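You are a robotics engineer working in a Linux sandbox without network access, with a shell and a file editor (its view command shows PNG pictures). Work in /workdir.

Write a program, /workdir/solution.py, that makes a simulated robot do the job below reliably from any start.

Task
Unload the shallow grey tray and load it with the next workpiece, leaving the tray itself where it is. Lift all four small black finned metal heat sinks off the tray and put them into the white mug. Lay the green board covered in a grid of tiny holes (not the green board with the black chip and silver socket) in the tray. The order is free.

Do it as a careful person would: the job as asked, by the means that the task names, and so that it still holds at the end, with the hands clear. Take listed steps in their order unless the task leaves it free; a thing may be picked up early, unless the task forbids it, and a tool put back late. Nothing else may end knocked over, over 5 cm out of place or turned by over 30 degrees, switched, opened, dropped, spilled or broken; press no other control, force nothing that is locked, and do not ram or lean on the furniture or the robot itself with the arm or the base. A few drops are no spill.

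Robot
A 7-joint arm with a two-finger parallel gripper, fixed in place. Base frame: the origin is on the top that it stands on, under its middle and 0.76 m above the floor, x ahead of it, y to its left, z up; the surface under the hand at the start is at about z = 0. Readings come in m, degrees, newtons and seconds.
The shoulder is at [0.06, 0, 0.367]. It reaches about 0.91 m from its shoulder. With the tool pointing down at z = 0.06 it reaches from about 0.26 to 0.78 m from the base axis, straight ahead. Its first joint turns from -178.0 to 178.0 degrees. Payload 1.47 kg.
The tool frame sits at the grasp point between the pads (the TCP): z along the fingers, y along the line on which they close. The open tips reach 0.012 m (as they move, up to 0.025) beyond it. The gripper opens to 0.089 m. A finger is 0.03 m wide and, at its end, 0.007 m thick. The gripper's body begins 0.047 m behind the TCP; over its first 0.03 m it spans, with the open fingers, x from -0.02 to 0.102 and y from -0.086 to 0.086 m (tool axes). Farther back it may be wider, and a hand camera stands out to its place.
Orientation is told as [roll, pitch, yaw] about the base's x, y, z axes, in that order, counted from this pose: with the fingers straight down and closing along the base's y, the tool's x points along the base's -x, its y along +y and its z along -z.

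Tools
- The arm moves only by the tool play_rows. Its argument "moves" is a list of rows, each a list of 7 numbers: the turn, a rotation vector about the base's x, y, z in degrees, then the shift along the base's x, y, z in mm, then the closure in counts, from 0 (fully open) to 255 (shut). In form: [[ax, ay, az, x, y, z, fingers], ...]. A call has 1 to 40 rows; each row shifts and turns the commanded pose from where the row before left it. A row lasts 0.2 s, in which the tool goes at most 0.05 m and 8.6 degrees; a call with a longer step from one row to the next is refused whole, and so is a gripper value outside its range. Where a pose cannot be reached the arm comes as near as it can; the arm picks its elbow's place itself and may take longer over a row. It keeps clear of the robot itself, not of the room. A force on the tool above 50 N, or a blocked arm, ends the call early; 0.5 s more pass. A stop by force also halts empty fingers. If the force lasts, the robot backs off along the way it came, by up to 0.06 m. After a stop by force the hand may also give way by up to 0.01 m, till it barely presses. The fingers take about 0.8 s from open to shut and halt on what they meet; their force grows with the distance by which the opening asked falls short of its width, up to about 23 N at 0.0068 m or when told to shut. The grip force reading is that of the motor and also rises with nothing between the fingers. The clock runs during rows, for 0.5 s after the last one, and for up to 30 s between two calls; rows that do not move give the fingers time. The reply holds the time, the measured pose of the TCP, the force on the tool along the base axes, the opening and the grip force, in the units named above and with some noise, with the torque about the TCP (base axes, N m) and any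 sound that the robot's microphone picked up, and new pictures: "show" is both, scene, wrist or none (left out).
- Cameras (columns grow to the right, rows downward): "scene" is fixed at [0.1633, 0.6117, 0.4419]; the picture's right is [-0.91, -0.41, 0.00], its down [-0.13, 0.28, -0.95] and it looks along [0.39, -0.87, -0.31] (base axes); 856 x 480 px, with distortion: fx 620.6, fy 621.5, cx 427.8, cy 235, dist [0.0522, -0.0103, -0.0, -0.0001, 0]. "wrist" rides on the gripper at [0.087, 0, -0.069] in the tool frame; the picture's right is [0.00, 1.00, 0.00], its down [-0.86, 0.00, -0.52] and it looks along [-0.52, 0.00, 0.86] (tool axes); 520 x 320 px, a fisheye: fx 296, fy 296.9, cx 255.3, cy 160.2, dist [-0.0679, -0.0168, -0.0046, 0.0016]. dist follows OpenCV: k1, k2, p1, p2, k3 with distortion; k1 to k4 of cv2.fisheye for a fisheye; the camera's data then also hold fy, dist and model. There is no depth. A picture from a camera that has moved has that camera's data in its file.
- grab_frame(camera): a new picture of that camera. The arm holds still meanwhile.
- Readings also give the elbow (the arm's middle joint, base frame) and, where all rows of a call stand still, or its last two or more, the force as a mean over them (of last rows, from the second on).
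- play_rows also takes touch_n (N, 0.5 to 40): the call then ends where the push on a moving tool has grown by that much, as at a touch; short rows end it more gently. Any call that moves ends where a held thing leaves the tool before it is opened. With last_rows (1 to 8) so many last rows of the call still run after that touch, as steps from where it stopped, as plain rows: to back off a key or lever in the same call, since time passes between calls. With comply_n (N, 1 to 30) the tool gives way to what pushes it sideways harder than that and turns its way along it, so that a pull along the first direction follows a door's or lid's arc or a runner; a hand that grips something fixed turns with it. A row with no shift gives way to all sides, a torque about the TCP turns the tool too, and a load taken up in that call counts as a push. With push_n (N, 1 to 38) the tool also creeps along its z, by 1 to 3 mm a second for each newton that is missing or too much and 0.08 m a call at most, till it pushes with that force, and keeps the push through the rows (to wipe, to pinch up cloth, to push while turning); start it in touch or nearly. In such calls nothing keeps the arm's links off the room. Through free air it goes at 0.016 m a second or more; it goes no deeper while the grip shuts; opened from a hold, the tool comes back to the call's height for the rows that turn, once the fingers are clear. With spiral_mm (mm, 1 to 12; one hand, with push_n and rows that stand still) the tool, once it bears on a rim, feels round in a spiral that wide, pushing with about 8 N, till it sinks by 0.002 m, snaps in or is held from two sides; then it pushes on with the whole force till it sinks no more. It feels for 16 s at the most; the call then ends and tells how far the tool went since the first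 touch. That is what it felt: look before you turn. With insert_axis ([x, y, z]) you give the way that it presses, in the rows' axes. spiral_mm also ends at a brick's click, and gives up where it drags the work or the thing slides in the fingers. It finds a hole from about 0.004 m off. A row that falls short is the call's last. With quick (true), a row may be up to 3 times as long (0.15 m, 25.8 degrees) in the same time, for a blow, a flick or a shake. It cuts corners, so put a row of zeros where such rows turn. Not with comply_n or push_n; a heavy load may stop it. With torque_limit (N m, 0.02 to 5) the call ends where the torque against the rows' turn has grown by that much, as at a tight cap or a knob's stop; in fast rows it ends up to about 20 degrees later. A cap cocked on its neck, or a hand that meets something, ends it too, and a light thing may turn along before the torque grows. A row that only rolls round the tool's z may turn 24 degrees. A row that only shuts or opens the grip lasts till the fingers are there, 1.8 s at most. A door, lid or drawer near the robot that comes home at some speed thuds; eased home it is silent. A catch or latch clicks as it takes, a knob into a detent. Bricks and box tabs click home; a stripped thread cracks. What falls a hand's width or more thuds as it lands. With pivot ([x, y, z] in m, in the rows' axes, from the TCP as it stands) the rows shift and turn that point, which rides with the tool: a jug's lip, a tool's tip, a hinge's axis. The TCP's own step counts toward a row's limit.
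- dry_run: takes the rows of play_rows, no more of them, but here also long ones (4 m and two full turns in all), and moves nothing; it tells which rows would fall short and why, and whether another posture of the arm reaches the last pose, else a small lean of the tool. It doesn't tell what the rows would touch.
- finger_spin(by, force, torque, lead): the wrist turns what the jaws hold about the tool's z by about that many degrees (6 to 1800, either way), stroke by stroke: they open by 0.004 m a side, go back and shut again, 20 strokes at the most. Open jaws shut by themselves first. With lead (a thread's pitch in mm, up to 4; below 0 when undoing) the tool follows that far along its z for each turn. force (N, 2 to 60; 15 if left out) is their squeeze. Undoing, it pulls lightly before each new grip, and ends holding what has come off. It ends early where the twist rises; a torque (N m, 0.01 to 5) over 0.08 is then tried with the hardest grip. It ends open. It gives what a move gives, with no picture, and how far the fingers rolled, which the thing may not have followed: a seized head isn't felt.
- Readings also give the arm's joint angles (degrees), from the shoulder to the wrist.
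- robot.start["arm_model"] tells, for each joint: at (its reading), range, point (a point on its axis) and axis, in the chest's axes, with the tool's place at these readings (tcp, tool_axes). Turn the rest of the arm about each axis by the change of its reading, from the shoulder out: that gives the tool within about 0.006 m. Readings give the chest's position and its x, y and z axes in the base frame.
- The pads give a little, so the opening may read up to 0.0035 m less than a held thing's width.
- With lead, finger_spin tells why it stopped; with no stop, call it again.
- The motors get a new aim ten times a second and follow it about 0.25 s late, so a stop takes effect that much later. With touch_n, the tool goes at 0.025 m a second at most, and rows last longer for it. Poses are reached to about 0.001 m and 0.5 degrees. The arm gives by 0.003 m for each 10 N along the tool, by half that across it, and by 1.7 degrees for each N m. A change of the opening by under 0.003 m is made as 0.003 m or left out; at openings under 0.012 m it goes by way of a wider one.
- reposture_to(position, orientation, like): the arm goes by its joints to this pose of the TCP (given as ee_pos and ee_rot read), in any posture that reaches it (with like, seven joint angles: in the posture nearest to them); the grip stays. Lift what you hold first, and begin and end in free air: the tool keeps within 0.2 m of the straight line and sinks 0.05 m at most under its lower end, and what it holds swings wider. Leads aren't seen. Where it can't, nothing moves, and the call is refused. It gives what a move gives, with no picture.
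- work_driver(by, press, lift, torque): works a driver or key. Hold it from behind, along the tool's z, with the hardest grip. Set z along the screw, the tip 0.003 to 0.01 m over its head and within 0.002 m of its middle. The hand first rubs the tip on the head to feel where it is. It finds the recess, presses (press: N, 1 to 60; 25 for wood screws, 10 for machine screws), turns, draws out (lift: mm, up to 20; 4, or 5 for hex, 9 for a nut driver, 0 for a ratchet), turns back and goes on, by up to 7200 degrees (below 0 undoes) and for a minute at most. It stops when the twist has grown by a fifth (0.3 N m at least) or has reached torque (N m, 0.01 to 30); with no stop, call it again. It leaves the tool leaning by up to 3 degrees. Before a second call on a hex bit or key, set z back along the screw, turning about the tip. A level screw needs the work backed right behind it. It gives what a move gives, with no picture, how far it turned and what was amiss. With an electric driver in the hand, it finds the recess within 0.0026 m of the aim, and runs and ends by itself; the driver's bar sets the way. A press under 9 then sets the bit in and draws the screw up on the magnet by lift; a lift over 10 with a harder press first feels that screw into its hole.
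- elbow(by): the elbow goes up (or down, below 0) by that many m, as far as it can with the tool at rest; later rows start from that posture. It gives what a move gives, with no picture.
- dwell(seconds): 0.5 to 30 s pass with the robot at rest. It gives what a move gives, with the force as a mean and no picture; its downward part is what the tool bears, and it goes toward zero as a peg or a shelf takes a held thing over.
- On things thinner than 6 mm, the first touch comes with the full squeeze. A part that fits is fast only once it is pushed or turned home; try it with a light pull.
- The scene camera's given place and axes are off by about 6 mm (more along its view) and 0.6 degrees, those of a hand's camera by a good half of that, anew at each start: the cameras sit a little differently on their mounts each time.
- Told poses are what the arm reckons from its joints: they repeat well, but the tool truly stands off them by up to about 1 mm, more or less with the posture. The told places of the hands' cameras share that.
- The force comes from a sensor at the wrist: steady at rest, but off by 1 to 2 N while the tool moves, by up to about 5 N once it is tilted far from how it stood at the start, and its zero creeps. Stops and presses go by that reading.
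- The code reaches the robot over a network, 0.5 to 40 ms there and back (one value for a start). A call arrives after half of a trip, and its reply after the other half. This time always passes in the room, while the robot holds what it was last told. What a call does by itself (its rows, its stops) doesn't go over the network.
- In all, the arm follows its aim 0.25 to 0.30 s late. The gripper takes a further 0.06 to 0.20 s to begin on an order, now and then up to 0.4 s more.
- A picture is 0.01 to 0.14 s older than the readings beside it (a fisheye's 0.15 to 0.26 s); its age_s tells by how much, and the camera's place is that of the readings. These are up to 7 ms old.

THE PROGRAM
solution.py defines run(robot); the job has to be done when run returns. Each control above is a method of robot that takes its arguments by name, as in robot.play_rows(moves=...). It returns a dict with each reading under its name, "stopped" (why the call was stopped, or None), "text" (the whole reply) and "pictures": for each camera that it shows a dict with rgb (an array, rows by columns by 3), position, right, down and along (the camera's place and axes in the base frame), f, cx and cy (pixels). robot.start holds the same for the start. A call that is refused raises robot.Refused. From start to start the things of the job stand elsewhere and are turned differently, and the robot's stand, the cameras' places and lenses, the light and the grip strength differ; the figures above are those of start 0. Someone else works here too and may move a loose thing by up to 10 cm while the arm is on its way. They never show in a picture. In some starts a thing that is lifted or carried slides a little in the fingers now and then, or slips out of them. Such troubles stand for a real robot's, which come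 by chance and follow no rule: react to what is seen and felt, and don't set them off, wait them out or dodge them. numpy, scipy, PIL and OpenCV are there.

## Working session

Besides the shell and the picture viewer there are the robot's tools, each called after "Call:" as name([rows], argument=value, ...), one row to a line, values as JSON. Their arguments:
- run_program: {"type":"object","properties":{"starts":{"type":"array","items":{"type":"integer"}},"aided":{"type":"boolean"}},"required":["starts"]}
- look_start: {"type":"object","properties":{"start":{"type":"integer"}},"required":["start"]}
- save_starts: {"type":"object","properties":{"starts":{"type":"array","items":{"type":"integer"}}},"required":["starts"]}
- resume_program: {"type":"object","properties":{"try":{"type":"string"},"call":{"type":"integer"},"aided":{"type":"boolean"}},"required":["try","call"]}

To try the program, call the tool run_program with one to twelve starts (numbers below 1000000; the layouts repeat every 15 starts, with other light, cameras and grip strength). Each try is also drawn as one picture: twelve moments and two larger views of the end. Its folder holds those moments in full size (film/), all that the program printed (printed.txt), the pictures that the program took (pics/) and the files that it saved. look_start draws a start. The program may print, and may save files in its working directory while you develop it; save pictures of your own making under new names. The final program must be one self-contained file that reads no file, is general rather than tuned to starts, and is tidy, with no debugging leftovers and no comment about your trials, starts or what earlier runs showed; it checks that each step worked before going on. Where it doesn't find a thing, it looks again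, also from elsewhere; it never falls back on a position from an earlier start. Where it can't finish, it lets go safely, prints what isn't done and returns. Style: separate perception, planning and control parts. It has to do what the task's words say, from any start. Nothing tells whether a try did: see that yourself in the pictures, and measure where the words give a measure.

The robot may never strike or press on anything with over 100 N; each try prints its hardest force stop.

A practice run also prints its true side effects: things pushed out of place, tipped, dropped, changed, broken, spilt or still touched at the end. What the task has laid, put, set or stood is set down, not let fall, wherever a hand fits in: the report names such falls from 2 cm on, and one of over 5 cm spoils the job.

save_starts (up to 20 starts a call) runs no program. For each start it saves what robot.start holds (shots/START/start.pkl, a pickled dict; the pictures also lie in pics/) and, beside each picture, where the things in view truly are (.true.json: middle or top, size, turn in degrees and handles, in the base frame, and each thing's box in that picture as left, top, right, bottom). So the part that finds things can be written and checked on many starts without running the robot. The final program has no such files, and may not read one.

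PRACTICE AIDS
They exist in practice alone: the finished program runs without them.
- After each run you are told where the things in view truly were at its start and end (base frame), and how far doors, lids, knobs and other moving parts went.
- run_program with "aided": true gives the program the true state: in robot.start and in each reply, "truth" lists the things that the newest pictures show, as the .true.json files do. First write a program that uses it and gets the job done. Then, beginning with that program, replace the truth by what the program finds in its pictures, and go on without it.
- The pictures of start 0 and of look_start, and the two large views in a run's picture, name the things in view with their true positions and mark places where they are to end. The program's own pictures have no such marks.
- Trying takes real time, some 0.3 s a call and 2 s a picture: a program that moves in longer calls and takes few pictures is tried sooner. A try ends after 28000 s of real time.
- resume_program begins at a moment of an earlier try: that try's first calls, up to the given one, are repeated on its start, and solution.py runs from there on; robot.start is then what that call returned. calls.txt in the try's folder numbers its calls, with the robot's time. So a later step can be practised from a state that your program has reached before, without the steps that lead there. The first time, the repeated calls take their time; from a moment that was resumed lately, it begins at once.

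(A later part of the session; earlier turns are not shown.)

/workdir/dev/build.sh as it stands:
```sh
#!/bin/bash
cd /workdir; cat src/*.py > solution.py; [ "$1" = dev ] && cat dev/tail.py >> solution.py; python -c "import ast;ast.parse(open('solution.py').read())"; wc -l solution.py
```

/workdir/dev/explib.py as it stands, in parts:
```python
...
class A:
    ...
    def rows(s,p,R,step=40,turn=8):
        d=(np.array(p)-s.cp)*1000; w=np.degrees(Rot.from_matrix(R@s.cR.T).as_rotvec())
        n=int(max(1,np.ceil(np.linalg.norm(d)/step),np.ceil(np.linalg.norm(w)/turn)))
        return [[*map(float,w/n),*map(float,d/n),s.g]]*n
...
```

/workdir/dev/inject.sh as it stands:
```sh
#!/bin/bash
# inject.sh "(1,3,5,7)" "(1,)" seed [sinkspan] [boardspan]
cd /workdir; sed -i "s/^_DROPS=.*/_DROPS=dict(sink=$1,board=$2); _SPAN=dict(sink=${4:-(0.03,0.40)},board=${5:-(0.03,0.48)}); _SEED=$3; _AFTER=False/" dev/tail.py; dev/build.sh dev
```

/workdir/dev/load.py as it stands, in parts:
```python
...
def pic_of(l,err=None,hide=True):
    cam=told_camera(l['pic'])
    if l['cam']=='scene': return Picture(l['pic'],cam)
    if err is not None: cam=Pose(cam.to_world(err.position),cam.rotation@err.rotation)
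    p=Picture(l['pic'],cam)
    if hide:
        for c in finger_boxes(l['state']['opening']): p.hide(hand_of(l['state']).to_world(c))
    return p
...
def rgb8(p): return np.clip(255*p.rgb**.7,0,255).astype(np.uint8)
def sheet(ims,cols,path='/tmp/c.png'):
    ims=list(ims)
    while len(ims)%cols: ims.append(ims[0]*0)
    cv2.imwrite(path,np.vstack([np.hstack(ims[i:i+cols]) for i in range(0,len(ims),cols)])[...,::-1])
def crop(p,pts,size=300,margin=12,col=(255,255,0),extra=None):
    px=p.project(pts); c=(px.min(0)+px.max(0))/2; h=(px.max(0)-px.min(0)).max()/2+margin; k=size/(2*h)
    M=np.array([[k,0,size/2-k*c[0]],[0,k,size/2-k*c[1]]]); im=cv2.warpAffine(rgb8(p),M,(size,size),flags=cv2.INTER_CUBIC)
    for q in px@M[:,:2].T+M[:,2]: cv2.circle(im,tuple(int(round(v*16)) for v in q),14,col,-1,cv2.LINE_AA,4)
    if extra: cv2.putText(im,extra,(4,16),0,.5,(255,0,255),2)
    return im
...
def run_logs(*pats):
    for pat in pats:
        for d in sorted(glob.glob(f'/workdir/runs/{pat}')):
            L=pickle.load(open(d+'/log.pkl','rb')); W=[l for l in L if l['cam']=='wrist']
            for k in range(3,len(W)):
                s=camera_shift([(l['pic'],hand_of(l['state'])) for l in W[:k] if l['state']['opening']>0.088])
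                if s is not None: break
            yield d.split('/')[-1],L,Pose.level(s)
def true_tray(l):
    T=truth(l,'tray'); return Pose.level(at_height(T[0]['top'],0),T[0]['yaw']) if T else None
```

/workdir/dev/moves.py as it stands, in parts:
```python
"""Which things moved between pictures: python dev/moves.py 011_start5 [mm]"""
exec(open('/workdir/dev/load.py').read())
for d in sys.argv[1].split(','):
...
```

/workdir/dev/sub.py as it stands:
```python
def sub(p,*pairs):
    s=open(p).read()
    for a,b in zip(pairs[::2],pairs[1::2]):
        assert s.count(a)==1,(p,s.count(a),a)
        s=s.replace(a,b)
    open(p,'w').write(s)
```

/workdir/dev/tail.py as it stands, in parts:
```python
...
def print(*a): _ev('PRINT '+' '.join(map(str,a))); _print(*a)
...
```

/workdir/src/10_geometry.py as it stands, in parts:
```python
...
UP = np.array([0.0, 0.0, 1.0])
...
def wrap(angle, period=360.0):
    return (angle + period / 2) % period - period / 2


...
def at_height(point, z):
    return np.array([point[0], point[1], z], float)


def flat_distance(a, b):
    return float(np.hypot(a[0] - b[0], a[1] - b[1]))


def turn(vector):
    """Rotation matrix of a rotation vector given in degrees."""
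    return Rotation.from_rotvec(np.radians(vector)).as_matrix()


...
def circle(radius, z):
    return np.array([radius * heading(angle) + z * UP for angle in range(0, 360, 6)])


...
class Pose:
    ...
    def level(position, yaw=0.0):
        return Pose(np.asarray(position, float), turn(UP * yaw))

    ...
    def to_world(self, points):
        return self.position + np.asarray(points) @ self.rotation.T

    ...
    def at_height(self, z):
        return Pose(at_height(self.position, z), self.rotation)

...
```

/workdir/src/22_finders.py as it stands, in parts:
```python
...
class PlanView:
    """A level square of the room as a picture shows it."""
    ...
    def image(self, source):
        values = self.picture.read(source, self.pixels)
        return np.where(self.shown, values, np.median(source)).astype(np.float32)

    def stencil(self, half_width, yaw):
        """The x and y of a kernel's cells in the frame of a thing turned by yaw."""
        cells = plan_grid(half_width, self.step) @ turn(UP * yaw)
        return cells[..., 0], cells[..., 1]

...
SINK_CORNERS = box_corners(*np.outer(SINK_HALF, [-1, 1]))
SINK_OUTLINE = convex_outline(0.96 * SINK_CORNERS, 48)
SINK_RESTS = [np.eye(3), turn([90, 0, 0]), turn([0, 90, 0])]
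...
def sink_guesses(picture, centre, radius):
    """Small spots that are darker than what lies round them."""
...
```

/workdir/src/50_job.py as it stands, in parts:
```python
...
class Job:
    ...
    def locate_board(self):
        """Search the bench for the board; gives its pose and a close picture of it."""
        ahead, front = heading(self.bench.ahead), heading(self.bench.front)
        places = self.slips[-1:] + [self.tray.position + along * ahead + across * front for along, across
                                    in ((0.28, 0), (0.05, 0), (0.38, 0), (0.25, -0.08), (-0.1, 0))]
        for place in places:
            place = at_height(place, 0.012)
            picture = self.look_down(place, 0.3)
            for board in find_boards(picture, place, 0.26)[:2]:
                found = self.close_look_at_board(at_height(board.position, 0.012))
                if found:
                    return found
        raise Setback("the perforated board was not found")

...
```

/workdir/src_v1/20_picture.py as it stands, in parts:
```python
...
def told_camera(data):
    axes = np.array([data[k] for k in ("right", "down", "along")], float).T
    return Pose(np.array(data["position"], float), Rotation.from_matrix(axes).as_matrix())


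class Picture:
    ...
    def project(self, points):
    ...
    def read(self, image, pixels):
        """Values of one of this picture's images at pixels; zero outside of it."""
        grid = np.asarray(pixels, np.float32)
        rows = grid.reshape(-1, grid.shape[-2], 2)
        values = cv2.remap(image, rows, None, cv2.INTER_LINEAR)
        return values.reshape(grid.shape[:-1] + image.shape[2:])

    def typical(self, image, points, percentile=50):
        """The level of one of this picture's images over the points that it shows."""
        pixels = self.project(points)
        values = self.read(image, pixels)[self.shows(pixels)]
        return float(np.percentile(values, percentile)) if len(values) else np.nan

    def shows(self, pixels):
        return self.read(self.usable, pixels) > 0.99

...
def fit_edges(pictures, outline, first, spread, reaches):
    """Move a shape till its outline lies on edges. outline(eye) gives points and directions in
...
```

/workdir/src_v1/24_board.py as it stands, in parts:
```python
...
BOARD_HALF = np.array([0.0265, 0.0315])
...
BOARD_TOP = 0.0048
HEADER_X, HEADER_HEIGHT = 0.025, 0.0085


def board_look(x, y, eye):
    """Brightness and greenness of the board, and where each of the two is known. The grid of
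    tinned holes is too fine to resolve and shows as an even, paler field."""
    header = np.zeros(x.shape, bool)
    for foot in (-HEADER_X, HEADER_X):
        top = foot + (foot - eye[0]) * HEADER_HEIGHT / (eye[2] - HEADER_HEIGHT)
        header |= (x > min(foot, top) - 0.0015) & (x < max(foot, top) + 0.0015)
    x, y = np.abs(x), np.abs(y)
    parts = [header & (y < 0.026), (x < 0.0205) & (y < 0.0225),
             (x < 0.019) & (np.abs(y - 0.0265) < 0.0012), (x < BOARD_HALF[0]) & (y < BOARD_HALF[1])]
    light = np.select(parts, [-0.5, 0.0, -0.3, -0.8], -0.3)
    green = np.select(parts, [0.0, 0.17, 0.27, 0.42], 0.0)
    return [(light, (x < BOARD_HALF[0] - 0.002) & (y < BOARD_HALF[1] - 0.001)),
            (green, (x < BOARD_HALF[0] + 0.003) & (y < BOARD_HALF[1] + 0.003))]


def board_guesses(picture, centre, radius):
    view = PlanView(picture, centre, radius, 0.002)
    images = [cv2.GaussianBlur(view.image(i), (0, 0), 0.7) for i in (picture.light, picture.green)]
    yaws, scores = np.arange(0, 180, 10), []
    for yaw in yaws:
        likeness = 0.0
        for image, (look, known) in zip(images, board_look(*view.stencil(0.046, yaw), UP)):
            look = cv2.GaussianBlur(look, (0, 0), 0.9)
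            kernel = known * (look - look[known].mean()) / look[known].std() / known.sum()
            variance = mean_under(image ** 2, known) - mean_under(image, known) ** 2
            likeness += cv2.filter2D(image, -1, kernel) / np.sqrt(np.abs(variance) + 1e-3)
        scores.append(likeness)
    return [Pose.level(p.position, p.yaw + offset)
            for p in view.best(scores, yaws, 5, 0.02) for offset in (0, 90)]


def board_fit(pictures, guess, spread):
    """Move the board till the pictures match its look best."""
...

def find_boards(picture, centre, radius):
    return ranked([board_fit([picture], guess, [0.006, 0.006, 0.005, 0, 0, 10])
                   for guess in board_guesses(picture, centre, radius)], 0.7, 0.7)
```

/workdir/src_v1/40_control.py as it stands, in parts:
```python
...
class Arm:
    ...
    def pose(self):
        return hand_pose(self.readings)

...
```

```bash
cd /workdir && dev/inject.sh "()" "()" 0 >/dev/null; cat > dev/surveys.py <<'E'
exec(open('/workdir/dev/load.py').read())
import os
def surveys(*pats):
    out=[]
    for pat in pats:
        cache=f"/tmp/surv_{pat.replace('*','X')}.pkl"
        if not os.path.exists(cache):
            res=[]
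            for name,L,err in run_logs(pat):
                idx=[i for i,l in enumerate(L) if l['tag']=='survey']
                for k in range(0,len(idx)-2,3):
                    ls=[L[i] for i in idx[k:k+3]]
                    cam=told_camera(ls[0]['pic']); place=cam.position+0.21*cam.rotation[:,2]
                    T=[t for t in ls[0]['truth'] if 'sink' in t['name'] or 'perforated' in t['name']]
                    t=min(T,key=lambda t:flat_distance(t['centre'],place)) if T else None
                    res.append(dict(name=f"{name[:3]}_{name.split('start')[1]}_{idx[k]}",ls=ls,before=L[idx[k]-1],err=err.position,place=at_height(place,0.012),t=t,kind=t and ('sink' if 'sink' in t['name'] else 'board')))
            pickle.dump(res,open(cache,'wb'))
        out+=pickle.load(open(cache,'rb'))
    return out
def pics(s): return [pic_of(l,Pose.level(s['err'])) for l in s['ls']]
E
cat > /tmp/v.py <<'E'
exec(open('dev/surveys.py').read())
S=surveys('013_start*'); ims=[]
for s in S:
    if s['kind']=='board' and s['t']['centre'][2]!=0.013 or (s['kind']=='board' and np.hypot(*s['t']['centre'][:2])<0.78):
        p=pics(s)[0]; c=np.array(s['t']['centre'])
        ims.append(crop(p,c+np.array([[.05,.05,0],[-.05,-.05,0],[.05,-.05,0],[-.05,.05,0]]),size=220,margin=0,extra=f"{s['name']} t{s['t']['tilt']} z{c[2]}"))
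print(len(S),len(ims)); sheet(ims,6)
E
python /tmp/v.py; grep -h "tray_fit\|PRINT" runs/013_start*/events.txt | cut -c1-120 | head -40
```

```text
59 20
[50 t65 p12] PRINT the heat sink is no longer where it was seen
[158 t212 p34] PRINT the grasp missed
[83 t97 p19] PRINT the grasp missed
[95 t113 p21] PRINT the grasp missed
[158 t193 p37] PRINT the perforated board was not found
[122 t161 p26] tray_fit -> F(P(0.5299,-0.0139,0.0000 y90 t0) q0.92 v0.53)
[157 t203 p36] PRINT the perforated board was not found
[79 t100 p18] PRINT the heat sink is no longer where it was seen
[187 t236 p43] PRINT the perforated board was not found
[199 t262 p43] PRINT the grasp missed
[71 t89 p16] PRINT the heat sink is no longer where it was seen
[190 t245 p42] PRINT the grasp missed
[78 t97 p18] PRINT the grasp missed
[90 t113 p20] PRINT the grasp missed
[50 t60 p12] PRINT the heat sink is no longer where it was seen
[180 t218 p41] PRINT the perforated board was not found
[51 t65 p12] PRINT the grasp missed
[171 t215 p38] tray_fit -> F(P(0.5333,-0.0089,0.0000 y94 t0) q0.63 v0.57)
[82 t103 p19] PRINT the heat sink is no longer where it was seen
[159 t206 p36] PRINT the board is no longer where it was seen
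```

View /tmp/c.png

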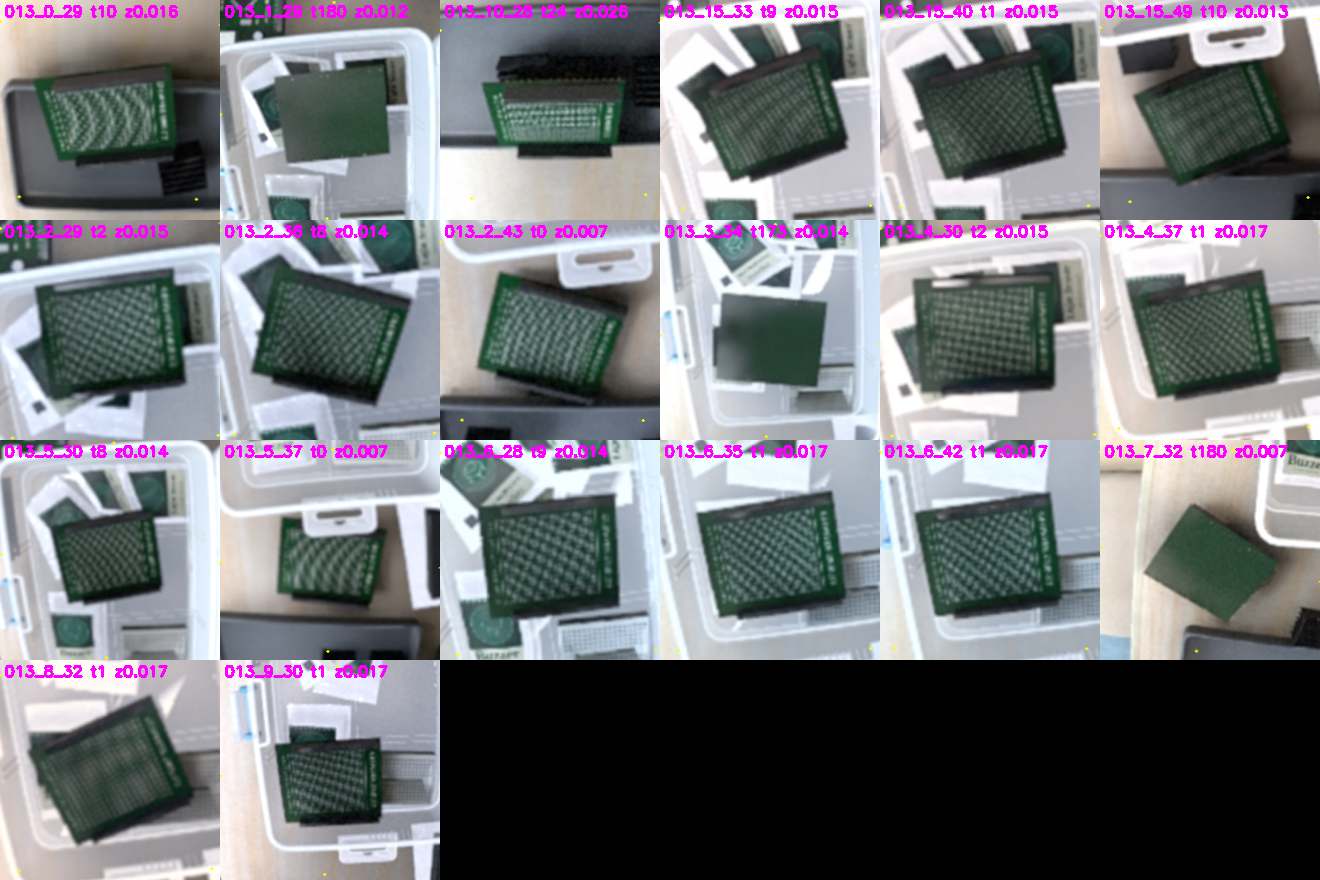

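```bash
cd /workdir && cat > /tmp/v.py <<'E'
exec(open('dev/surveys.py').read())
S=surveys('013_start*'); ims=[]
for s in S:
    if s['kind']=='sink':
        p=pics(s)[0]; c=np.array(s['t']['centre'])
        ims.append(crop(p,c+0.035*np.array([[1,1,0],[-1,-1,0],[1,-1,0],[-1,1,0]]),size=180,margin=0,extra=f"{s['name'][4:]} t{s['t']['tilt']} z{c[2]*1000:.0f}"))
print(len(S),len(ims)); sheet(ims,7)
E
python /tmp/v.py
```

```text
59 27
```

View /tmp/c.png

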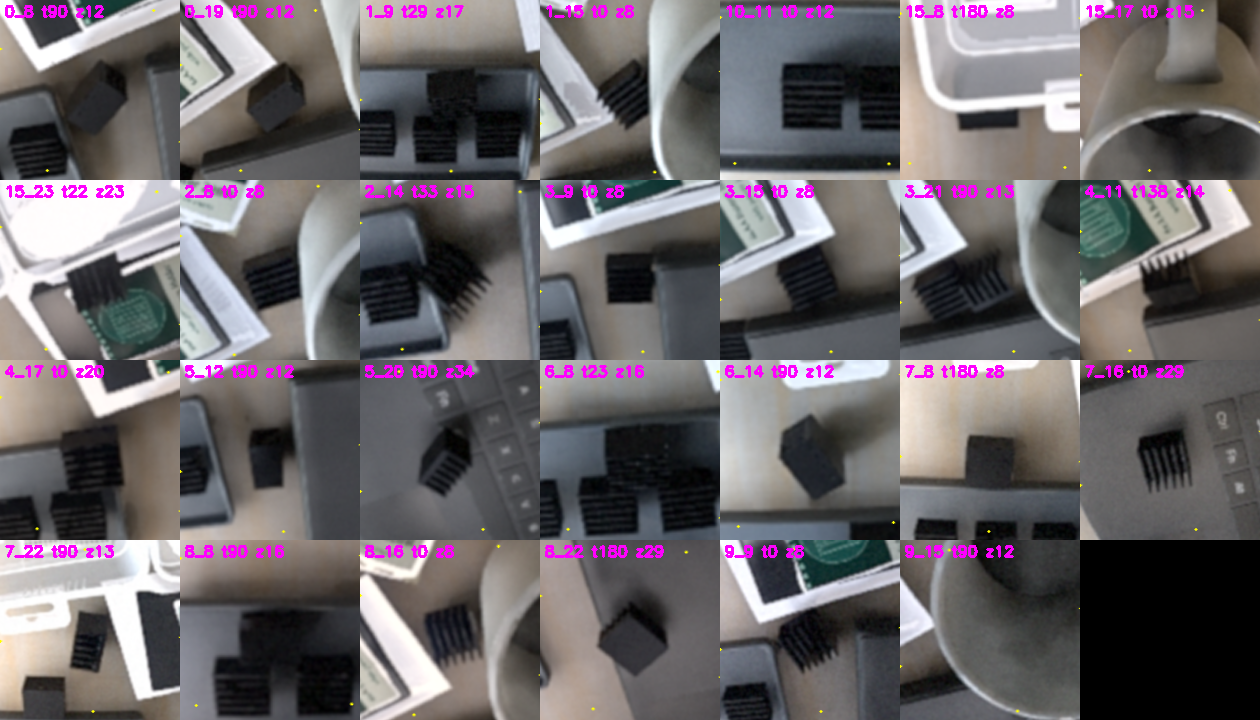

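```bash
cd /workdir && cat > src/23_relief.py <<'E'
# ---------------------------------------------------------------------------
# Perception: whatever else lies about
# ---------------------------------------------------------------------------

def relief(pictures, centre, half_width):
    """Points on the edges in the first picture, at the heights where the others show them too."""
    view = PlanView(pictures[0], at_height(centre, 0.0), half_width, 0.001)
    eye, heights = pictures[0].camera.position, np.arange(-0.004, 0.07, 0.0015)
    rays = (eye - view.points) / eye[2]

    def local(image):
        return cv2.GaussianBlur(image, (0, 0), 2.5)

    first = view.image(pictures[0].light)
    variance = local(first ** 2) - local(first) ** 2

    def likeness(picture, height):
        pixels = picture.project(view.points + height * rays)
        other = picture.read(picture.light, pixels)
        mean = local(other)
        shared = local(first * other) - local(first) * mean
        return 2 * shared / (variance + local(other ** 2) - mean ** 2 + 2e-4) * picture.shows(pixels)

    scores = np.array([sum(likeness(p, z) for p in pictures[1:]) for z in heights]) / (len(pictures) - 1)
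    best = heights[scores.argmax(axis=0)]
    rival = np.where(np.abs(heights[:, None, None] - best) > 0.008, scores, 0).max(axis=0)
    slopes = [(1000 * cv2.Sobel(first, -1, *order)).astype(np.int16) for order in ((1, 0), (0, 1))]
    sure = (1 - scores.max(axis=0) < np.minimum(0.15, 0.6 * (1 - rival))) & view.shown
    return (view.points + best[..., None] * rays)[sure & (cv2.Canny(*slopes, 100, 150, L2gradient=True) > 0)]


E
cat > /tmp/v.py <<'E'
exec(open('dev/surveys.py').read())
S={s['name'][4:]:s for s in surveys('013_start*')}; ims=[]
for n in sys.argv[1].split(','):
    s=S[n]; P=pics(s); c=np.array(s['t']['centre']); t0=time.time(); R=relief(P,s['place'],0.09); dt=time.time()-t0
    v=PlanView(P[0],at_height(s['place'],0),0.09,0.09/160); im=np.clip(255*np.abs(P[0].read(P[0].rgb,v.pixels))**.7,0,255).astype(np.uint8)//2+40
    eye=P[0].camera.position; g=eye+(R-eye)*(eye[2]/(eye[2]-R[:,2:])); px=((g-v.points[0,0])[:,:2]/v.step)
    col=cv2.applyColorMap(np.clip(R[:,2]/0.05*255,0,255).astype(np.uint8)[:,None],cv2.COLORMAP_JET)[:,0,::-1]
    for q,k in zip(px,col): cv2.circle(im,(int(round(q[0])),int(round(q[1]))),1,tuple(map(int,k)),-1)
    cv2.putText(im,f"{n} {len(R)} {dt:.1f}s",(4,14),0,.45,(255,255,255),1); ims.append(im)
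sheet(ims,4)
print([n for n,s in S.items() if s['kind']=='board' and s['t']['centre'][2]==0.013])
E
python /tmp/v.py 0_29,15_49,2_43,5_37,2_29,9_30,7_32,3_34,3_21,5_20,4_11,2_14
```

```text
['0_22', '1_22', '10_20', '15_26', '15_49', '2_22', '3_27', '4_23', '5_23', '6_21', '7_25', '8_25', '9_23']
```

View /tmp/c.png

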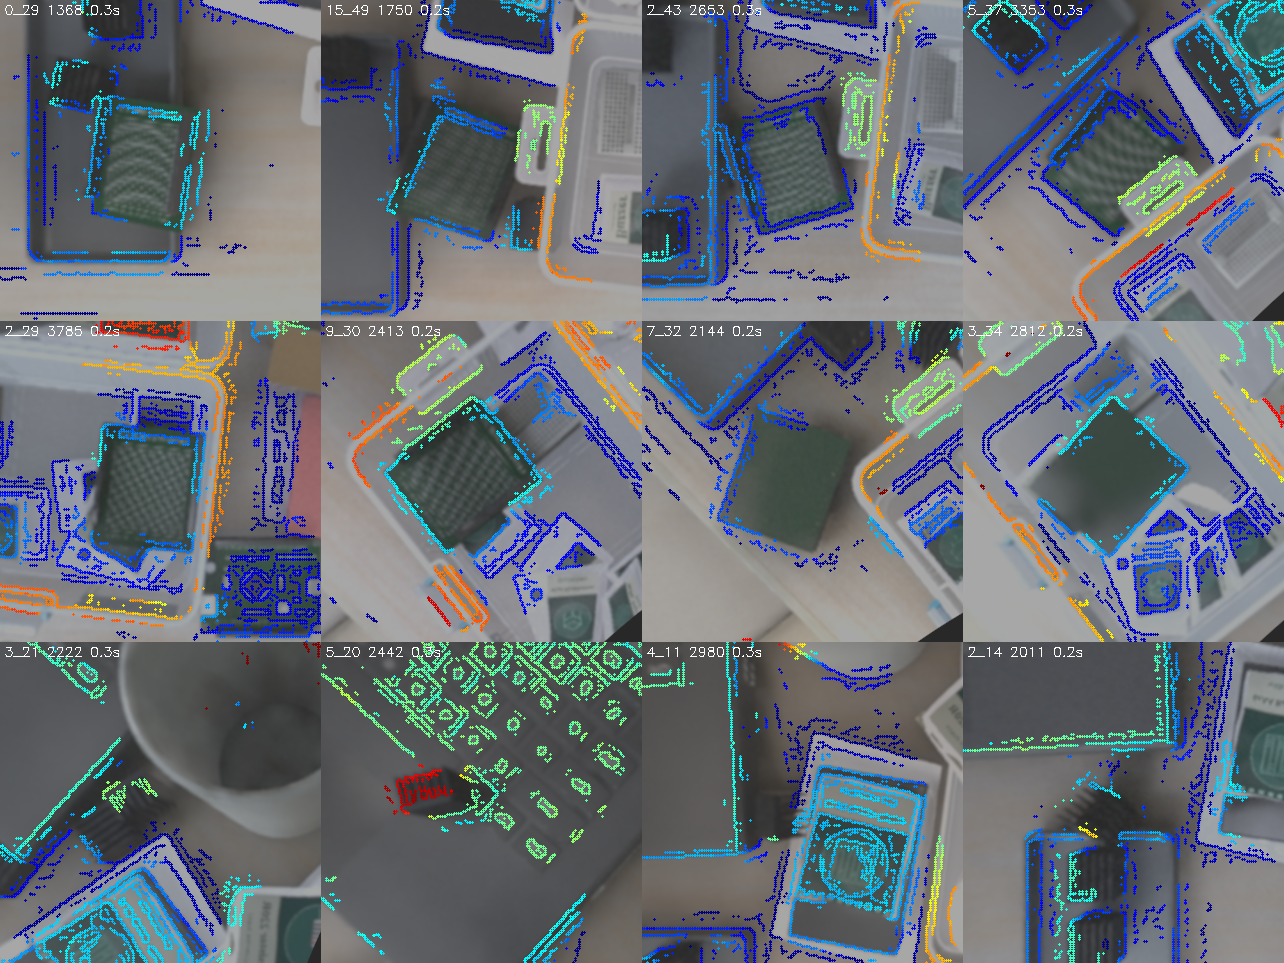

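```bash
cd /workdir && cat > /tmp/s.py <<'E'
exec(open('dev/surveys.py').read())
from multiprocessing import Pool
S=[s for s in surveys('013_start*') if s['kind']=='sink']
def stray_fit(pictures, guess):
    eye=pictures[0].camera.position
    spread=[0.005,0.005,0.006,7,7,12]
    fits=[fit_edges(pictures,SINK_OUTLINE,Pose(guess+(eye-guess)*(z-guess[2])/(eye[2]-guess[2]),turn(UP*yaw)@rest),spread,(7,4,3,2))
          for z in (0.012,0.028) for rest in SINK_RESTS for yaw in range(0,180,30)]
    return max(fits,key=lambda f:f.quality*f.visible-0.5*(1-np.abs(f.pose.rotation[2]).max()))
def one(s):
    P=pics(s); t0=time.time(); out=[]
    T=[t for l in s['ls'] for t in l['truth'] if 'sink' in t['name']]
    for g in sink_guesses(P[0],at_height(s['place'],0.015),0.11):
        f=stray_fit(P,g.position); m=f.pose.position
        t=min(T,key=lambda t:np.linalg.norm(t['centre']-m)); e=(m-t['centre'])*1000
        p=P[0]; inner=np.r_[m+circle(0.003,0),m+circle(0.007,0)]
        dark=p.typical(p.light,m+circle(0.025,0),40)-p.typical(p.light,inner)
        ab=p.typical(p.light,inner,80); gr=p.typical(p.green,inner)-np.median(p.green)
        out.append(dict(f=f,e=e,dark=dark,ab=ab,gr=gr,target=np.linalg.norm(np.subtract(t['centre'],s['t']['centre']))<0.002,t=t))
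    return out,time.time()-t0
with Pool(2) as pool: R=pool.map(one,S)
pickle.dump(R,open('/tmp/R.pkl','wb'))
fm=lambda o:f"q{o['f'].quality:.2f} v{o['f'].visible:.1f} d{o['dark']:.2f} a{o['ab']:.1f} z{o['f'].pose.position[2]*1000:.0f}"
for s,(out,dt) in zip(S,R):
    good=[o for o in out if o['target'] and np.linalg.norm(o['e'])<14]; bad=[o for o in out if np.linalg.norm(o['e'])>=14 and o['dark']>0.2 and o['f'].visible>0.6]
    g=max(good,key=lambda o:o['f'].quality) if good else None; b=max(bad,key=lambda o:o['f'].quality) if bad else None
    print(s['name'][4:].ljust(6),f"t{s['t']['tilt']:<3}",(fm(g)+f" e{np.round(g['e']).astype(int)} tilt{np.degrees(np.arccos(np.abs(g['f'].pose.rotation[2]).max())):.0f}" if g else '-').ljust(58),'| FP',fm(b) if b else '',f"{dt:.0f}s")
E
OMP_NUM_THREADS=1 python /tmp/s.py
```

```text
0_8    t90  q0.78 v1.0 d0.83 a-2.3 z13 e[ 0 -1  1] tilt4               | FP q0.71 v1.0 d1.26 a-2.0 z6 2s
0_19   t90  q0.81 v1.0 d0.86 a-2.2 z12 e[ 2 -1  0] tilt10              | FP q0.65 v1.0 d0.30 a-1.1 z14 2s
1_9    t29  q0.81 v1.0 d0.92 a-2.8 z19 e[8 6 2] tilt9                  | FP q0.76 v1.0 d0.95 a-2.1 z11 2s
1_15   t0   q0.71 v1.0 d1.74 a-2.4 z13 e[5 1 5] tilt12                 | FP q0.72 v0.7 d0.62 a-1.6 z15 2s
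10_11  t0   q0.93 v1.0 d1.22 a-2.4 z13 e[ 0 -1  1] tilt3               | FP q0.77 v0.9 d0.95 a-1.9 z7 2s
15_8   t180 -                                                          | FP q0.85 v0.8 d0.81 a-0.9 z11 2s
15_17  t0   -                                                          | FP q0.72 v1.0 d1.19 a-1.5 z30 2s
15_23  t22  q0.74 v1.0 d1.29 a-2.1 z18 e[-2  0 -5] tilt5               | FP q0.66 v0.7 d0.80 a-1.9 z15 2s
2_8    t0   q0.83 v1.0 d2.08 a-2.6 z10 e[0 0 2] tilt11                 | FP q0.77 v0.8 d1.53 a-1.6 z13 2s
2_14   t33  q0.70 v1.0 d1.43 a-3.1 z19 e[ 4 -1  4] tilt4               | FP q0.72 v0.7 d0.98 a-1.4 z10 2s
3_9    t0   q0.94 v1.0 d1.89 a-3.1 z7 e[ 0  0 -1] tilt6                | FP q0.67 v0.8 d0.78 a-1.4 z7 2s
3_15   t0   q0.94 v1.0 d1.35 a-2.6 z9 e[2 2 1] tilt3                   | FP q0.66 v1.0 d0.37 a-1.2 z23 2s
3_21   t90  q0.73 v1.0 d0.46 a-2.6 z16 e[4 5 3] tilt2                  | FP q0.69 v1.0 d0.36 a-2.5 z8 2s
4_11   t138 q0.75 v1.0 d1.39 a-2.5 z17 e[-5  2  3] tilt21              | FP q0.70 v1.0 d1.11 a-2.3 z6 2s
4_17   t0   q0.98 v1.0 d1.66 a-2.7 z22 e[1 1 2] tilt4                  | FP q0.75 v1.0 d0.67 a-2.0 z10 2s
5_12   t90  q0.83 v1.0 d1.25 a-2.6 z13 e[0 1 1] tilt1                  | FP q0.73 v0.8 d1.12 a-1.5 z4 2s
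5_20   t90  q0.99 v1.0 d1.34 a-2.1 z34 e[0 0 0] tilt2                  | FP  2s
6_8    t23  q0.78 v1.0 d0.78 a-2.9 z23 e[ 7 -1  7] tilt9               | FP q0.76 v0.7 d0.86 a-1.5 z1 2s
6_14   t90  q0.92 v1.0 d1.41 a-2.4 z13 e[0 0 1] tilt2                  | FP q0.84 v0.6 d0.63 a-0.9 z21 2s
7_8    t180 q0.88 v1.0 d1.08 a-2.2 z11 e[-1  0  3] tilt11              | FP q0.75 v1.0 d0.84 a-2.1 z9 2s
7_16   t0   q0.88 v1.0 d1.84 a-2.7 z29 e[3 2 0] tilt9                  | FP q0.69 v1.0 d0.43 a-1.1 z27 2s
7_22   t90  q0.87 v1.0 d2.35 a-2.3 z14 e[-1  0  1] tilt1               | FP q0.92 v0.8 d0.78 a-0.8 z10 2s
8_8    t90  q0.73 v1.0 d0.80 a-2.9 z23 e[4 0 7] tilt8                  | FP q0.77 v1.0 d0.84 a-2.2 z8 2s
8_16   t0   -                                                          | FP q0.80 v1.0 d1.56 a-2.1 z25 2s
8_22   t180 q0.64 v1.0 d0.81 a-2.0 z30 e[ 3 -2  1] tilt6               | FP q0.74 v0.7 d0.68 a-1.4 z5 2s
9_9    t0   q0.83 v1.0 d1.91 a-2.8 z9 e[0 0 1] tilt2                   | FP q0.75 v0.8 d0.48 a-1.6 z11 2s
9_15   t90  -                                                          | FP q0.62 v1.0 d1.54 a-2.6 z8 2s
```

```bash
cd /workdir && cat > /tmp/v.py <<'E'
exec(open('dev/surveys.py').read())
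S=[s for s in surveys('013_start*') if s['kind']=='sink']; R=pickle.load(open('/tmp/R.pkl','rb')); ims=[]; rows=[]
for s,(out,dt) in zip(S,R):
    P=pics(s); p=P[0]
    for o in out:
        m=o['f'].pose.position; ok=np.linalg.norm(o['e'])<14
        inner=np.r_[m+circle(0.003,0),m+circle(0.007,0)]
        o['d15']=np.nanmean([q.typical(q.light,m+circle(0.024,0),15)-q.typical(q.light,inner) for q in P])
        o['d30']=np.nanmean([q.typical(q.light,m+circle(0.024,0),30)-q.typical(q.light,inner,70) for q in P])
        if o['f'].quality>0.6 and o['f'].visible>0.7 and o['ab']<-1.6 and o['dark']>0.3:
            rows.append((ok,o['target'],o['f'].quality,o['d15'],o['d30'],o['ab']))
            if not ok: ims.append((o['f'].quality,crop(p,o['f'].pose.to_world(SINK_CORNERS),size=160,margin=25,extra=f"{o['f'].quality:.2f} {o['d15']:.1f} {o['d30']:.1f} {o['ab']:.1f}")))
ims.sort(key=lambda a:-a[0]); print(len(ims)); sheet([a[1] for a in ims[:24]],8)
print(np.array([r[2:] for r in rows if r[0] and r[1]]).T.round(1))
E
python /tmp/v.py 2>/dev/null
```

```text
41
[[ 0.8  0.8  0.8  0.7  0.9  0.7  0.8  0.7  0.9  0.9  0.7  0.8  1.   0.8  1.   0.8  0.9  0.9  0.9  0.9  0.7  0.6  0.8]
 [ 0.4 -0.1 -0.   1.   0.1  0.7  1.6  0.5  1.4 -0.  -0.2  1.   0.6  0.8  0.9 -0.3  1.   0.8  1.4  1.7 -0.4  0.5  1.1]
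 [ 0.6  0.7  0.7  0.9  1.1  0.8  1.7  1.2  1.7  0.9 -0.   1.3  1.2  0.9  1.   0.1  1.2  0.9  1.3  1.6  0.   0.7  1.3]
 [-2.3 -2.2 -2.8 -2.4 -2.4 -2.1 -2.6 -3.1 -3.1 -2.6 -2.6 -2.5 -2.7 -2.6 -2.1 -2.9 -2.4 -2.2 -2.7 -2.3 -2.9 -2.  -2.8]]
```

View /tmp/c.png

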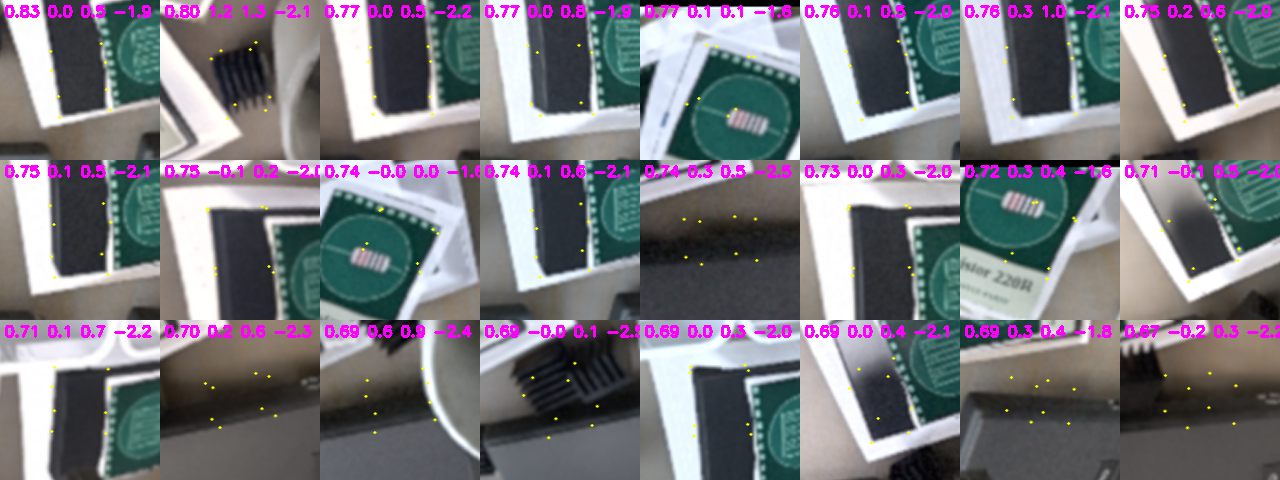

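```bash
cd /workdir && cat > /tmp/v.py <<'E'
exec(open('dev/surveys.py').read())
S=[s for s in surveys('013_start*') if s['kind']=='sink']; R=pickle.load(open('/tmp/R.pkl','rb')); ims=[]
for s,(out,dt) in zip(S,R):
    _,st,i=s['name'].split('_'); L=pickle.load(open(f'runs/013_start{st}/log.pkl','rb')); err=Pose.level(s['err'])
    idx=[k for k,l in enumerate(L) if l['tag']=='look_at_tray']; nxt=[k for k in idx if k>int(i)]
    if not nxt or nxt[0]>int(i)+4: continue
    a,b=pic_of(L[[k for k in idx if k<int(i)][0]],err),pic_of(L[nxt[0]],err)
    def nov(m):
        spot=np.r_[m+circle(0.003,0.002),m+circle(0.008,0.002)]
        return a.typical(a.light,spot)-b.typical(b.light,spot)
    good=[o for o in out if o['target'] and np.linalg.norm(o['e'])<14]; bad=[o for o in out if np.linalg.norm(o['e'])>=20 and o['f'].quality>0.6 and o['f'].visible>0.6 and o['ab']<-1.6]
    G=[g.position for g in sink_guesses(b,at_height(true_tray(L[idx[0]]).position,0.015),0.27)]
    print(s['name'][4:].ljust(6),[f"q{o['f'].quality:.2f} n{nov(o['f'].pose.position):.2f}" for o in good],'true n%.2f'%nov(np.array(s['t']['centre'])),'guess %.0f'%(1000*min(flat_distance(g,s['t']['centre']) for g in G)),'| FP',[f"q{o['f'].quality:.2f} n{nov(o['f'].pose.position):.2f}" for o in bad])
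    if len(ims)<4 and st in ('0','2','3','8') and int(i)>12: ims.append(rgb8(b))
sheet(ims,2)
E
python /tmp/v.py 2>/dev/null
```

```text
0_8    ['q0.78 n1.47'] true n1.45 guess 2 | FP ['q0.71 n0.01']
1_9    ['q0.81 n1.68'] true n1.36 guess 39 | FP ['q0.76 n-0.05', 'q0.67 n-0.01']
1_15   ['q0.71 n2.24'] true n2.34 guess 2 | FP ['q0.69 n-0.02', 'q0.72 n-0.08']
10_11  ['q0.93 n-0.07'] true n-0.10 guess 3 | FP ['q0.77 n0.01']
15_8   [] true n1.35 guess 1 | FP ['q0.71 n0.01']
15_17  [] true n0.02 guess 165 | FP ['q0.63 n-0.05']
2_8    ['q0.83 n1.72'] true n1.80 guess 10 | FP ['q0.66 nnan', 'q0.77 nnan', 'q0.74 n-0.02']
2_14   ['q0.70 n2.02'] true n1.78 guess 5 | FP []
3_9    ['q0.94 n2.12'] true n2.13 guess 1 | FP ['q0.61 n-0.14']
3_15   ['q0.94 n1.80'] true n1.74 guess 6 | FP ['q0.65 n0.05']
3_21   ['q0.73 n1.89'] true n1.83 guess 34 | FP []
4_11   ['q0.75 n1.25'] true n1.36 guess 2 | FP ['q0.70 n-0.02', 'q0.65 n-0.07']
4_17   ['q0.98 n1.51'] true n1.46 guess 2 | FP ['q0.75 n-0.09', 'q0.67 n-0.08', 'q0.67 n0.10']
5_12   ['q0.83 n1.96'] true n1.97 guess 6 | FP []
6_8    ['q0.78 n1.41'] true n1.45 guess 33 | FP ['q0.76 n0.01']
6_14   ['q0.92 n1.47'] true n1.47 guess 2 | FP ['q0.74 n-0.01', 'q0.69 n-0.00']
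7_8    ['q0.88 n1.34'] true n1.37 guess 51 | FP ['q0.75 n-0.04', 'q0.73 n-0.05', 'q0.69 n0.02']
7_16   ['q0.88 n1.12'] true n1.05 guess 126 | FP []
8_8    ['q0.73 n1.35'] true n1.30 guess 32 | FP ['q0.77 n-0.01', 'q0.75 n0.02']
8_16   [] true n1.90 guess 6 | FP ['q0.65 n0.03', 'q0.63 n-0.02', 'q0.65 n-0.27']
9_9    ['q0.83 n1.87'] true n1.88 guess 4 | FP ['q0.69 n0.05', 'q0.67 n0.02', 'q0.74 n0.29']
9_15   [] true n1.68 guess 111 | FP ['q0.62 n0.34', 'q0.62 n0.01']
```

View /tmp/c.png

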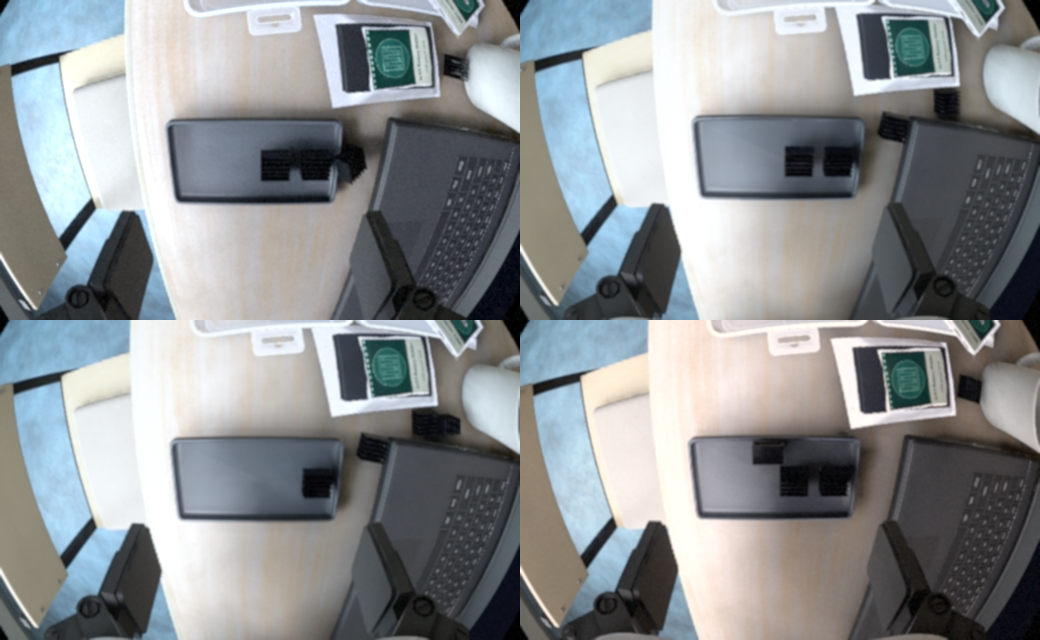

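```bash
cd /workdir && python - <<'E'
exec(open('dev/sub.py').read())
sub('src/24_board.py','''    tinned holes is too fine to resolve and shows as an even, paler field."""
''','''    tinned holes is too fine to resolve and shows as an even, paler field; the back is plain."""
    def within(margin):
        return (np.abs(x) < BOARD_HALF[0] + margin) & (np.abs(y) < BOARD_HALF[1] + margin)

    if eye[2] < 0:
        return [(-1.0 * within(0.0), within(0.003)), (0.3 * within(0.0), within(0.003))]
''','''(x < 0.019) & (np.abs(y - 0.0265) < 0.0012), (x < BOARD_HALF[0]) & (y < BOARD_HALF[1])]''','''(x < 0.019) & (np.abs(y - 0.0265) < 0.0012), within(0.0)]''',
'''            (green, (x < BOARD_HALF[0] + 0.003) & (y < BOARD_HALF[1] + 0.003))]''','''            (green, within(0.003))]''',
'def board_guesses(picture, centre, radius):','def board_guesses(picture, centre, radius, face):',
'board_look(*view.stencil(0.046, yaw), UP)','board_look(*view.stencil(0.046, yaw), face[2])',
'''    return [Pose.level(p.position, p.yaw + offset)
''','''    return [Pose(p.position, turn(UP * (p.yaw + offset)) @ face)
''',
'''def find_boards(picture, centre, radius):''','''def find_boards(picture, centre, radius, face):''',
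'in board_guesses(picture, centre, radius)]','in board_guesses(picture, centre, radius, face)]',
'HEADER_X, HEADER_HEIGHT = 0.025, 0.0085\n','HEADER_X, HEADER_HEIGHT = 0.025, 0.0085\nFACE_UP, FACE_DOWN = np.eye(3), turn([0, 180, 0])\n')
E
cat > /tmp/b.py <<'E'
exec(open('dev/surveys.py').read())
from multiprocessing import Pool
S=[s for s in surveys('013_start*') if s['kind']=='board']
def one(s):
    P=pics(s); W=pic_of(s['before'],Pose.level(s['err'])); c=np.array(s['t']['centre']); txt=s['name'][4:].ljust(6)+f" t{s['t']['tilt']:<3}"
    cam=W.camera; wide=at_height(cam.position+0.28*cam.rotation[:,2],0.012)
    for face in (FACE_UP,FACE_DOWN):
        right=(face[2,2]>0)==(s['t']['tilt']<90); txt+=' | '+('UP' if face[2,2]>0 else 'DN')
        for p,ctr,r,tag in ((W,wide,0.26,'w'),(P[0],s['place'],0.12,'c')):
            F=[board_fit([p],g,[0.006,0.006,0.005,0,0,10]) for g in board_guesses(p,ctr,r,face)]
            F=[f for f in F if f.visible>0.7]
            G=[f for f in F if flat_distance(f.pose.position,c)<0.015]; B=[f for f in F if flat_distance(f.pose.position,c)>=0.02]
            txt+=f" {tag} {max([f.quality for f in G],default=0):.2f}/{max([f.quality for f in B],default=0):.2f}"
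        if right and G:
            f=board_fit(P,max(G,key=lambda f:f.quality).pose,[0.006,0.006,0.008,6,6,10])
            e=(f.pose.to_world([0,0,0.0018 if face[2,2]>0 else 0.0034])-c)*1000
            txt+=f" 3v q{f.quality:.2f} e{np.round(e).astype(int)} t{np.degrees(np.arccos(f.pose.rotation[2,2])):.0f} y{wrap(f.pose.yaw-s['t']['yaw'],180):.0f}"
    return txt
with Pool(2) as pool: print('\n'.join(pool.map(one,S)))
E
OMP_NUM_THREADS=1 python /tmp/b.py
```

```text
0_22   t0   | UP w 0.00/0.55 c 0.85/0.64 3v q0.86 e[ 1 -2  0] t2 y-1 | DN w 0.00/0.78 c 0.69/0.63
0_29   t10  | UP w 0.80/0.54 c 0.72/0.49 3v q0.83 e[2 0 4] t10 y-1 | DN w 0.38/0.84 c 0.37/0.63
1_22   t0   | UP w 0.00/0.43 c 0.84/0.61 3v q0.86 e[ 4 -1  7] t2 y-0 | DN w 0.00/0.46 c 0.60/0.64
1_29   t180 | UP w 0.00/0.52 c 0.00/0.55 | DN w 0.69/0.83 c 0.69/0.82 3v q0.71 e[12 -3  2] t165 y88
10_20  t0   | UP w 0.00/0.49 c 0.87/0.65 3v q0.87 e[ 0 -2  0] t2 y1 | DN w 0.00/0.83 c 0.65/0.61
10_28  t24  | UP w 0.55/0.58 c 0.50/0.62 3v q0.78 e[ 2 -1  3] t24 y-2 | DN w 0.36/0.85 c 0.36/0.82
15_26  t0   | UP w 0.00/0.54 c 0.85/0.64 3v q0.86 e[ 0 -1 -3] t0 y-0 | DN w 0.00/0.73 c 0.70/0.62
15_33  t9   | UP w 0.70/0.56 c 0.66/0.56 3v q0.75 e[ 0 -1 -2] t12 y-2 | DN w 0.62/0.78 c 0.60/0.78
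15_40  t1   | UP w 0.77/0.47 c 0.61/0.56 3v q0.71 e[-1 -1 -3] t7 y-2 | DN w 0.55/0.79 c 0.66/0.77
15_49  t10  | UP w 0.71/0.54 c 0.65/0.62 3v q0.75 e[-2 -1  2] t5 y-2 | DN w 0.67/0.69 c 0.00/0.65
2_22   t0   | UP w 0.00/0.55 c 0.87/0.64 3v q0.87 e[ 0 -1  0] t3 y-0 | DN w 0.00/0.84 c 0.62/0.60
2_29   t2   | UP w 0.77/0.60 c 0.79/0.53 3v q0.80 e[0 0 1] t4 y-0 | DN w 0.00/0.81 c 0.51/0.82
2_36   t8   | UP w 0.73/0.50 c 0.70/0.55 3v q0.74 e[-1  1  0] t12 y1 | DN w 0.74/0.81 c 0.71/0.81
2_43   t0   | UP w 0.79/0.61 c 0.78/0.58 3v q0.77 e[0 0 2] t2 y0 | DN w 0.57/0.84 c 0.42/0.62
3_27   t0   | UP w 0.00/0.54 c 0.82/0.66 3v q0.83 e[ 1 -1  0] t3 y-0 | DN w 0.00/0.82 c 0.62/0.64
3_34   t173 | UP w 0.00/0.57 c 0.00/0.54 | DN w 0.89/0.85 c 0.81/0.79 3v q0.85 e[0 1 4] t177 y-0
4_23   t0   | UP w 0.00/0.52 c 0.87/0.64 3v q0.86 e[0 2 0] t5 y1 | DN w 0.00/0.86 c 0.66/0.60
4_30   t2   | UP w 0.67/0.54 c 0.64/0.56 3v q0.73 e[0 2 0] t13 y-1 | DN w 0.71/0.79 c 0.68/0.79
4_37   t1   | UP w 0.73/0.61 c 0.73/0.60 3v q0.77 e[-2  2 -1] t4 y1 | DN w 0.74/0.85 c 0.71/0.79
5_23   t0   | UP w 0.00/0.57 c 0.83/0.65 3v q0.84 e[1 0 1] t5 y-0 | DN w 0.00/0.65 c 0.63/0.61
5_30   t8   | UP w 0.75/0.54 c 0.73/0.54 3v q0.77 e[ 0 -1 -5] t9 y-1 | DN w 0.72/0.79 c 0.70/0.80
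5_37   t0   | UP w 0.74/0.63 c 0.66/0.60 3v q0.74 e[-3 -2  1] t13 y2 | DN w 0.66/0.84 c 0.56/0.85
6_21   t0   | UP w 0.00/0.52 c 0.88/0.65 3v q0.87 e[ 0 -1 -1] t3 y-0 | DN w 0.00/0.32 c 0.66/0.61
6_28   t9   | UP w 0.72/0.56 c 0.75/0.54 3v q0.79 e[-1  0 -2] t12 y0 | DN w 0.75/0.79 c 0.75/0.80
6_35   t1   | UP w 0.71/0.58 c 0.77/0.60 3v q0.81 e[-1  0 -1] t4 y1 | DN w 0.76/0.70 c 0.77/0.77
6_42   t1   | UP w 0.75/0.57 c 0.74/0.56 3v q0.75 e[-2 -1 -1] t5 y-0 | DN w 0.79/0.78 c 0.78/0.75
7_25   t0   | UP w 0.00/0.53 c 0.84/0.70 3v q0.85 e[ 0 -1  0] t2 y-0 | DN w 0.00/0.71 c 0.64/0.64
7_32   t180 | UP w 0.72/0.52 c 0.00/0.55 | DN w 0.82/0.86 c 0.84/0.56 3v q0.80 e[0 1 4] t179 y-1
8_25   t0   | UP w 0.00/0.48 c 0.88/0.64 3v q0.85 e[ 1 -1  0] t5 y-0 | DN w 0.00/0.38 c 0.65/0.60
8_32   t1   | UP w 0.66/0.56 c 0.67/0.55 3v q0.77 e[ 0  0 -2] t3 y1 | DN w 0.74/0.83 c 0.75/0.79
9_23   t0   | UP w 0.00/0.55 c 0.82/0.69 3v q0.84 e[ 1 -1  0] t3 y-1 | DN w 0.00/0.86 c 0.50/0.62
9_30   t1   | UP w 0.69/0.57 c 0.65/0.58 3v q0.72 e[-1 -2 -1] t5 y-0 | DN w 0.69/0.84 c 0.65/0.33
```

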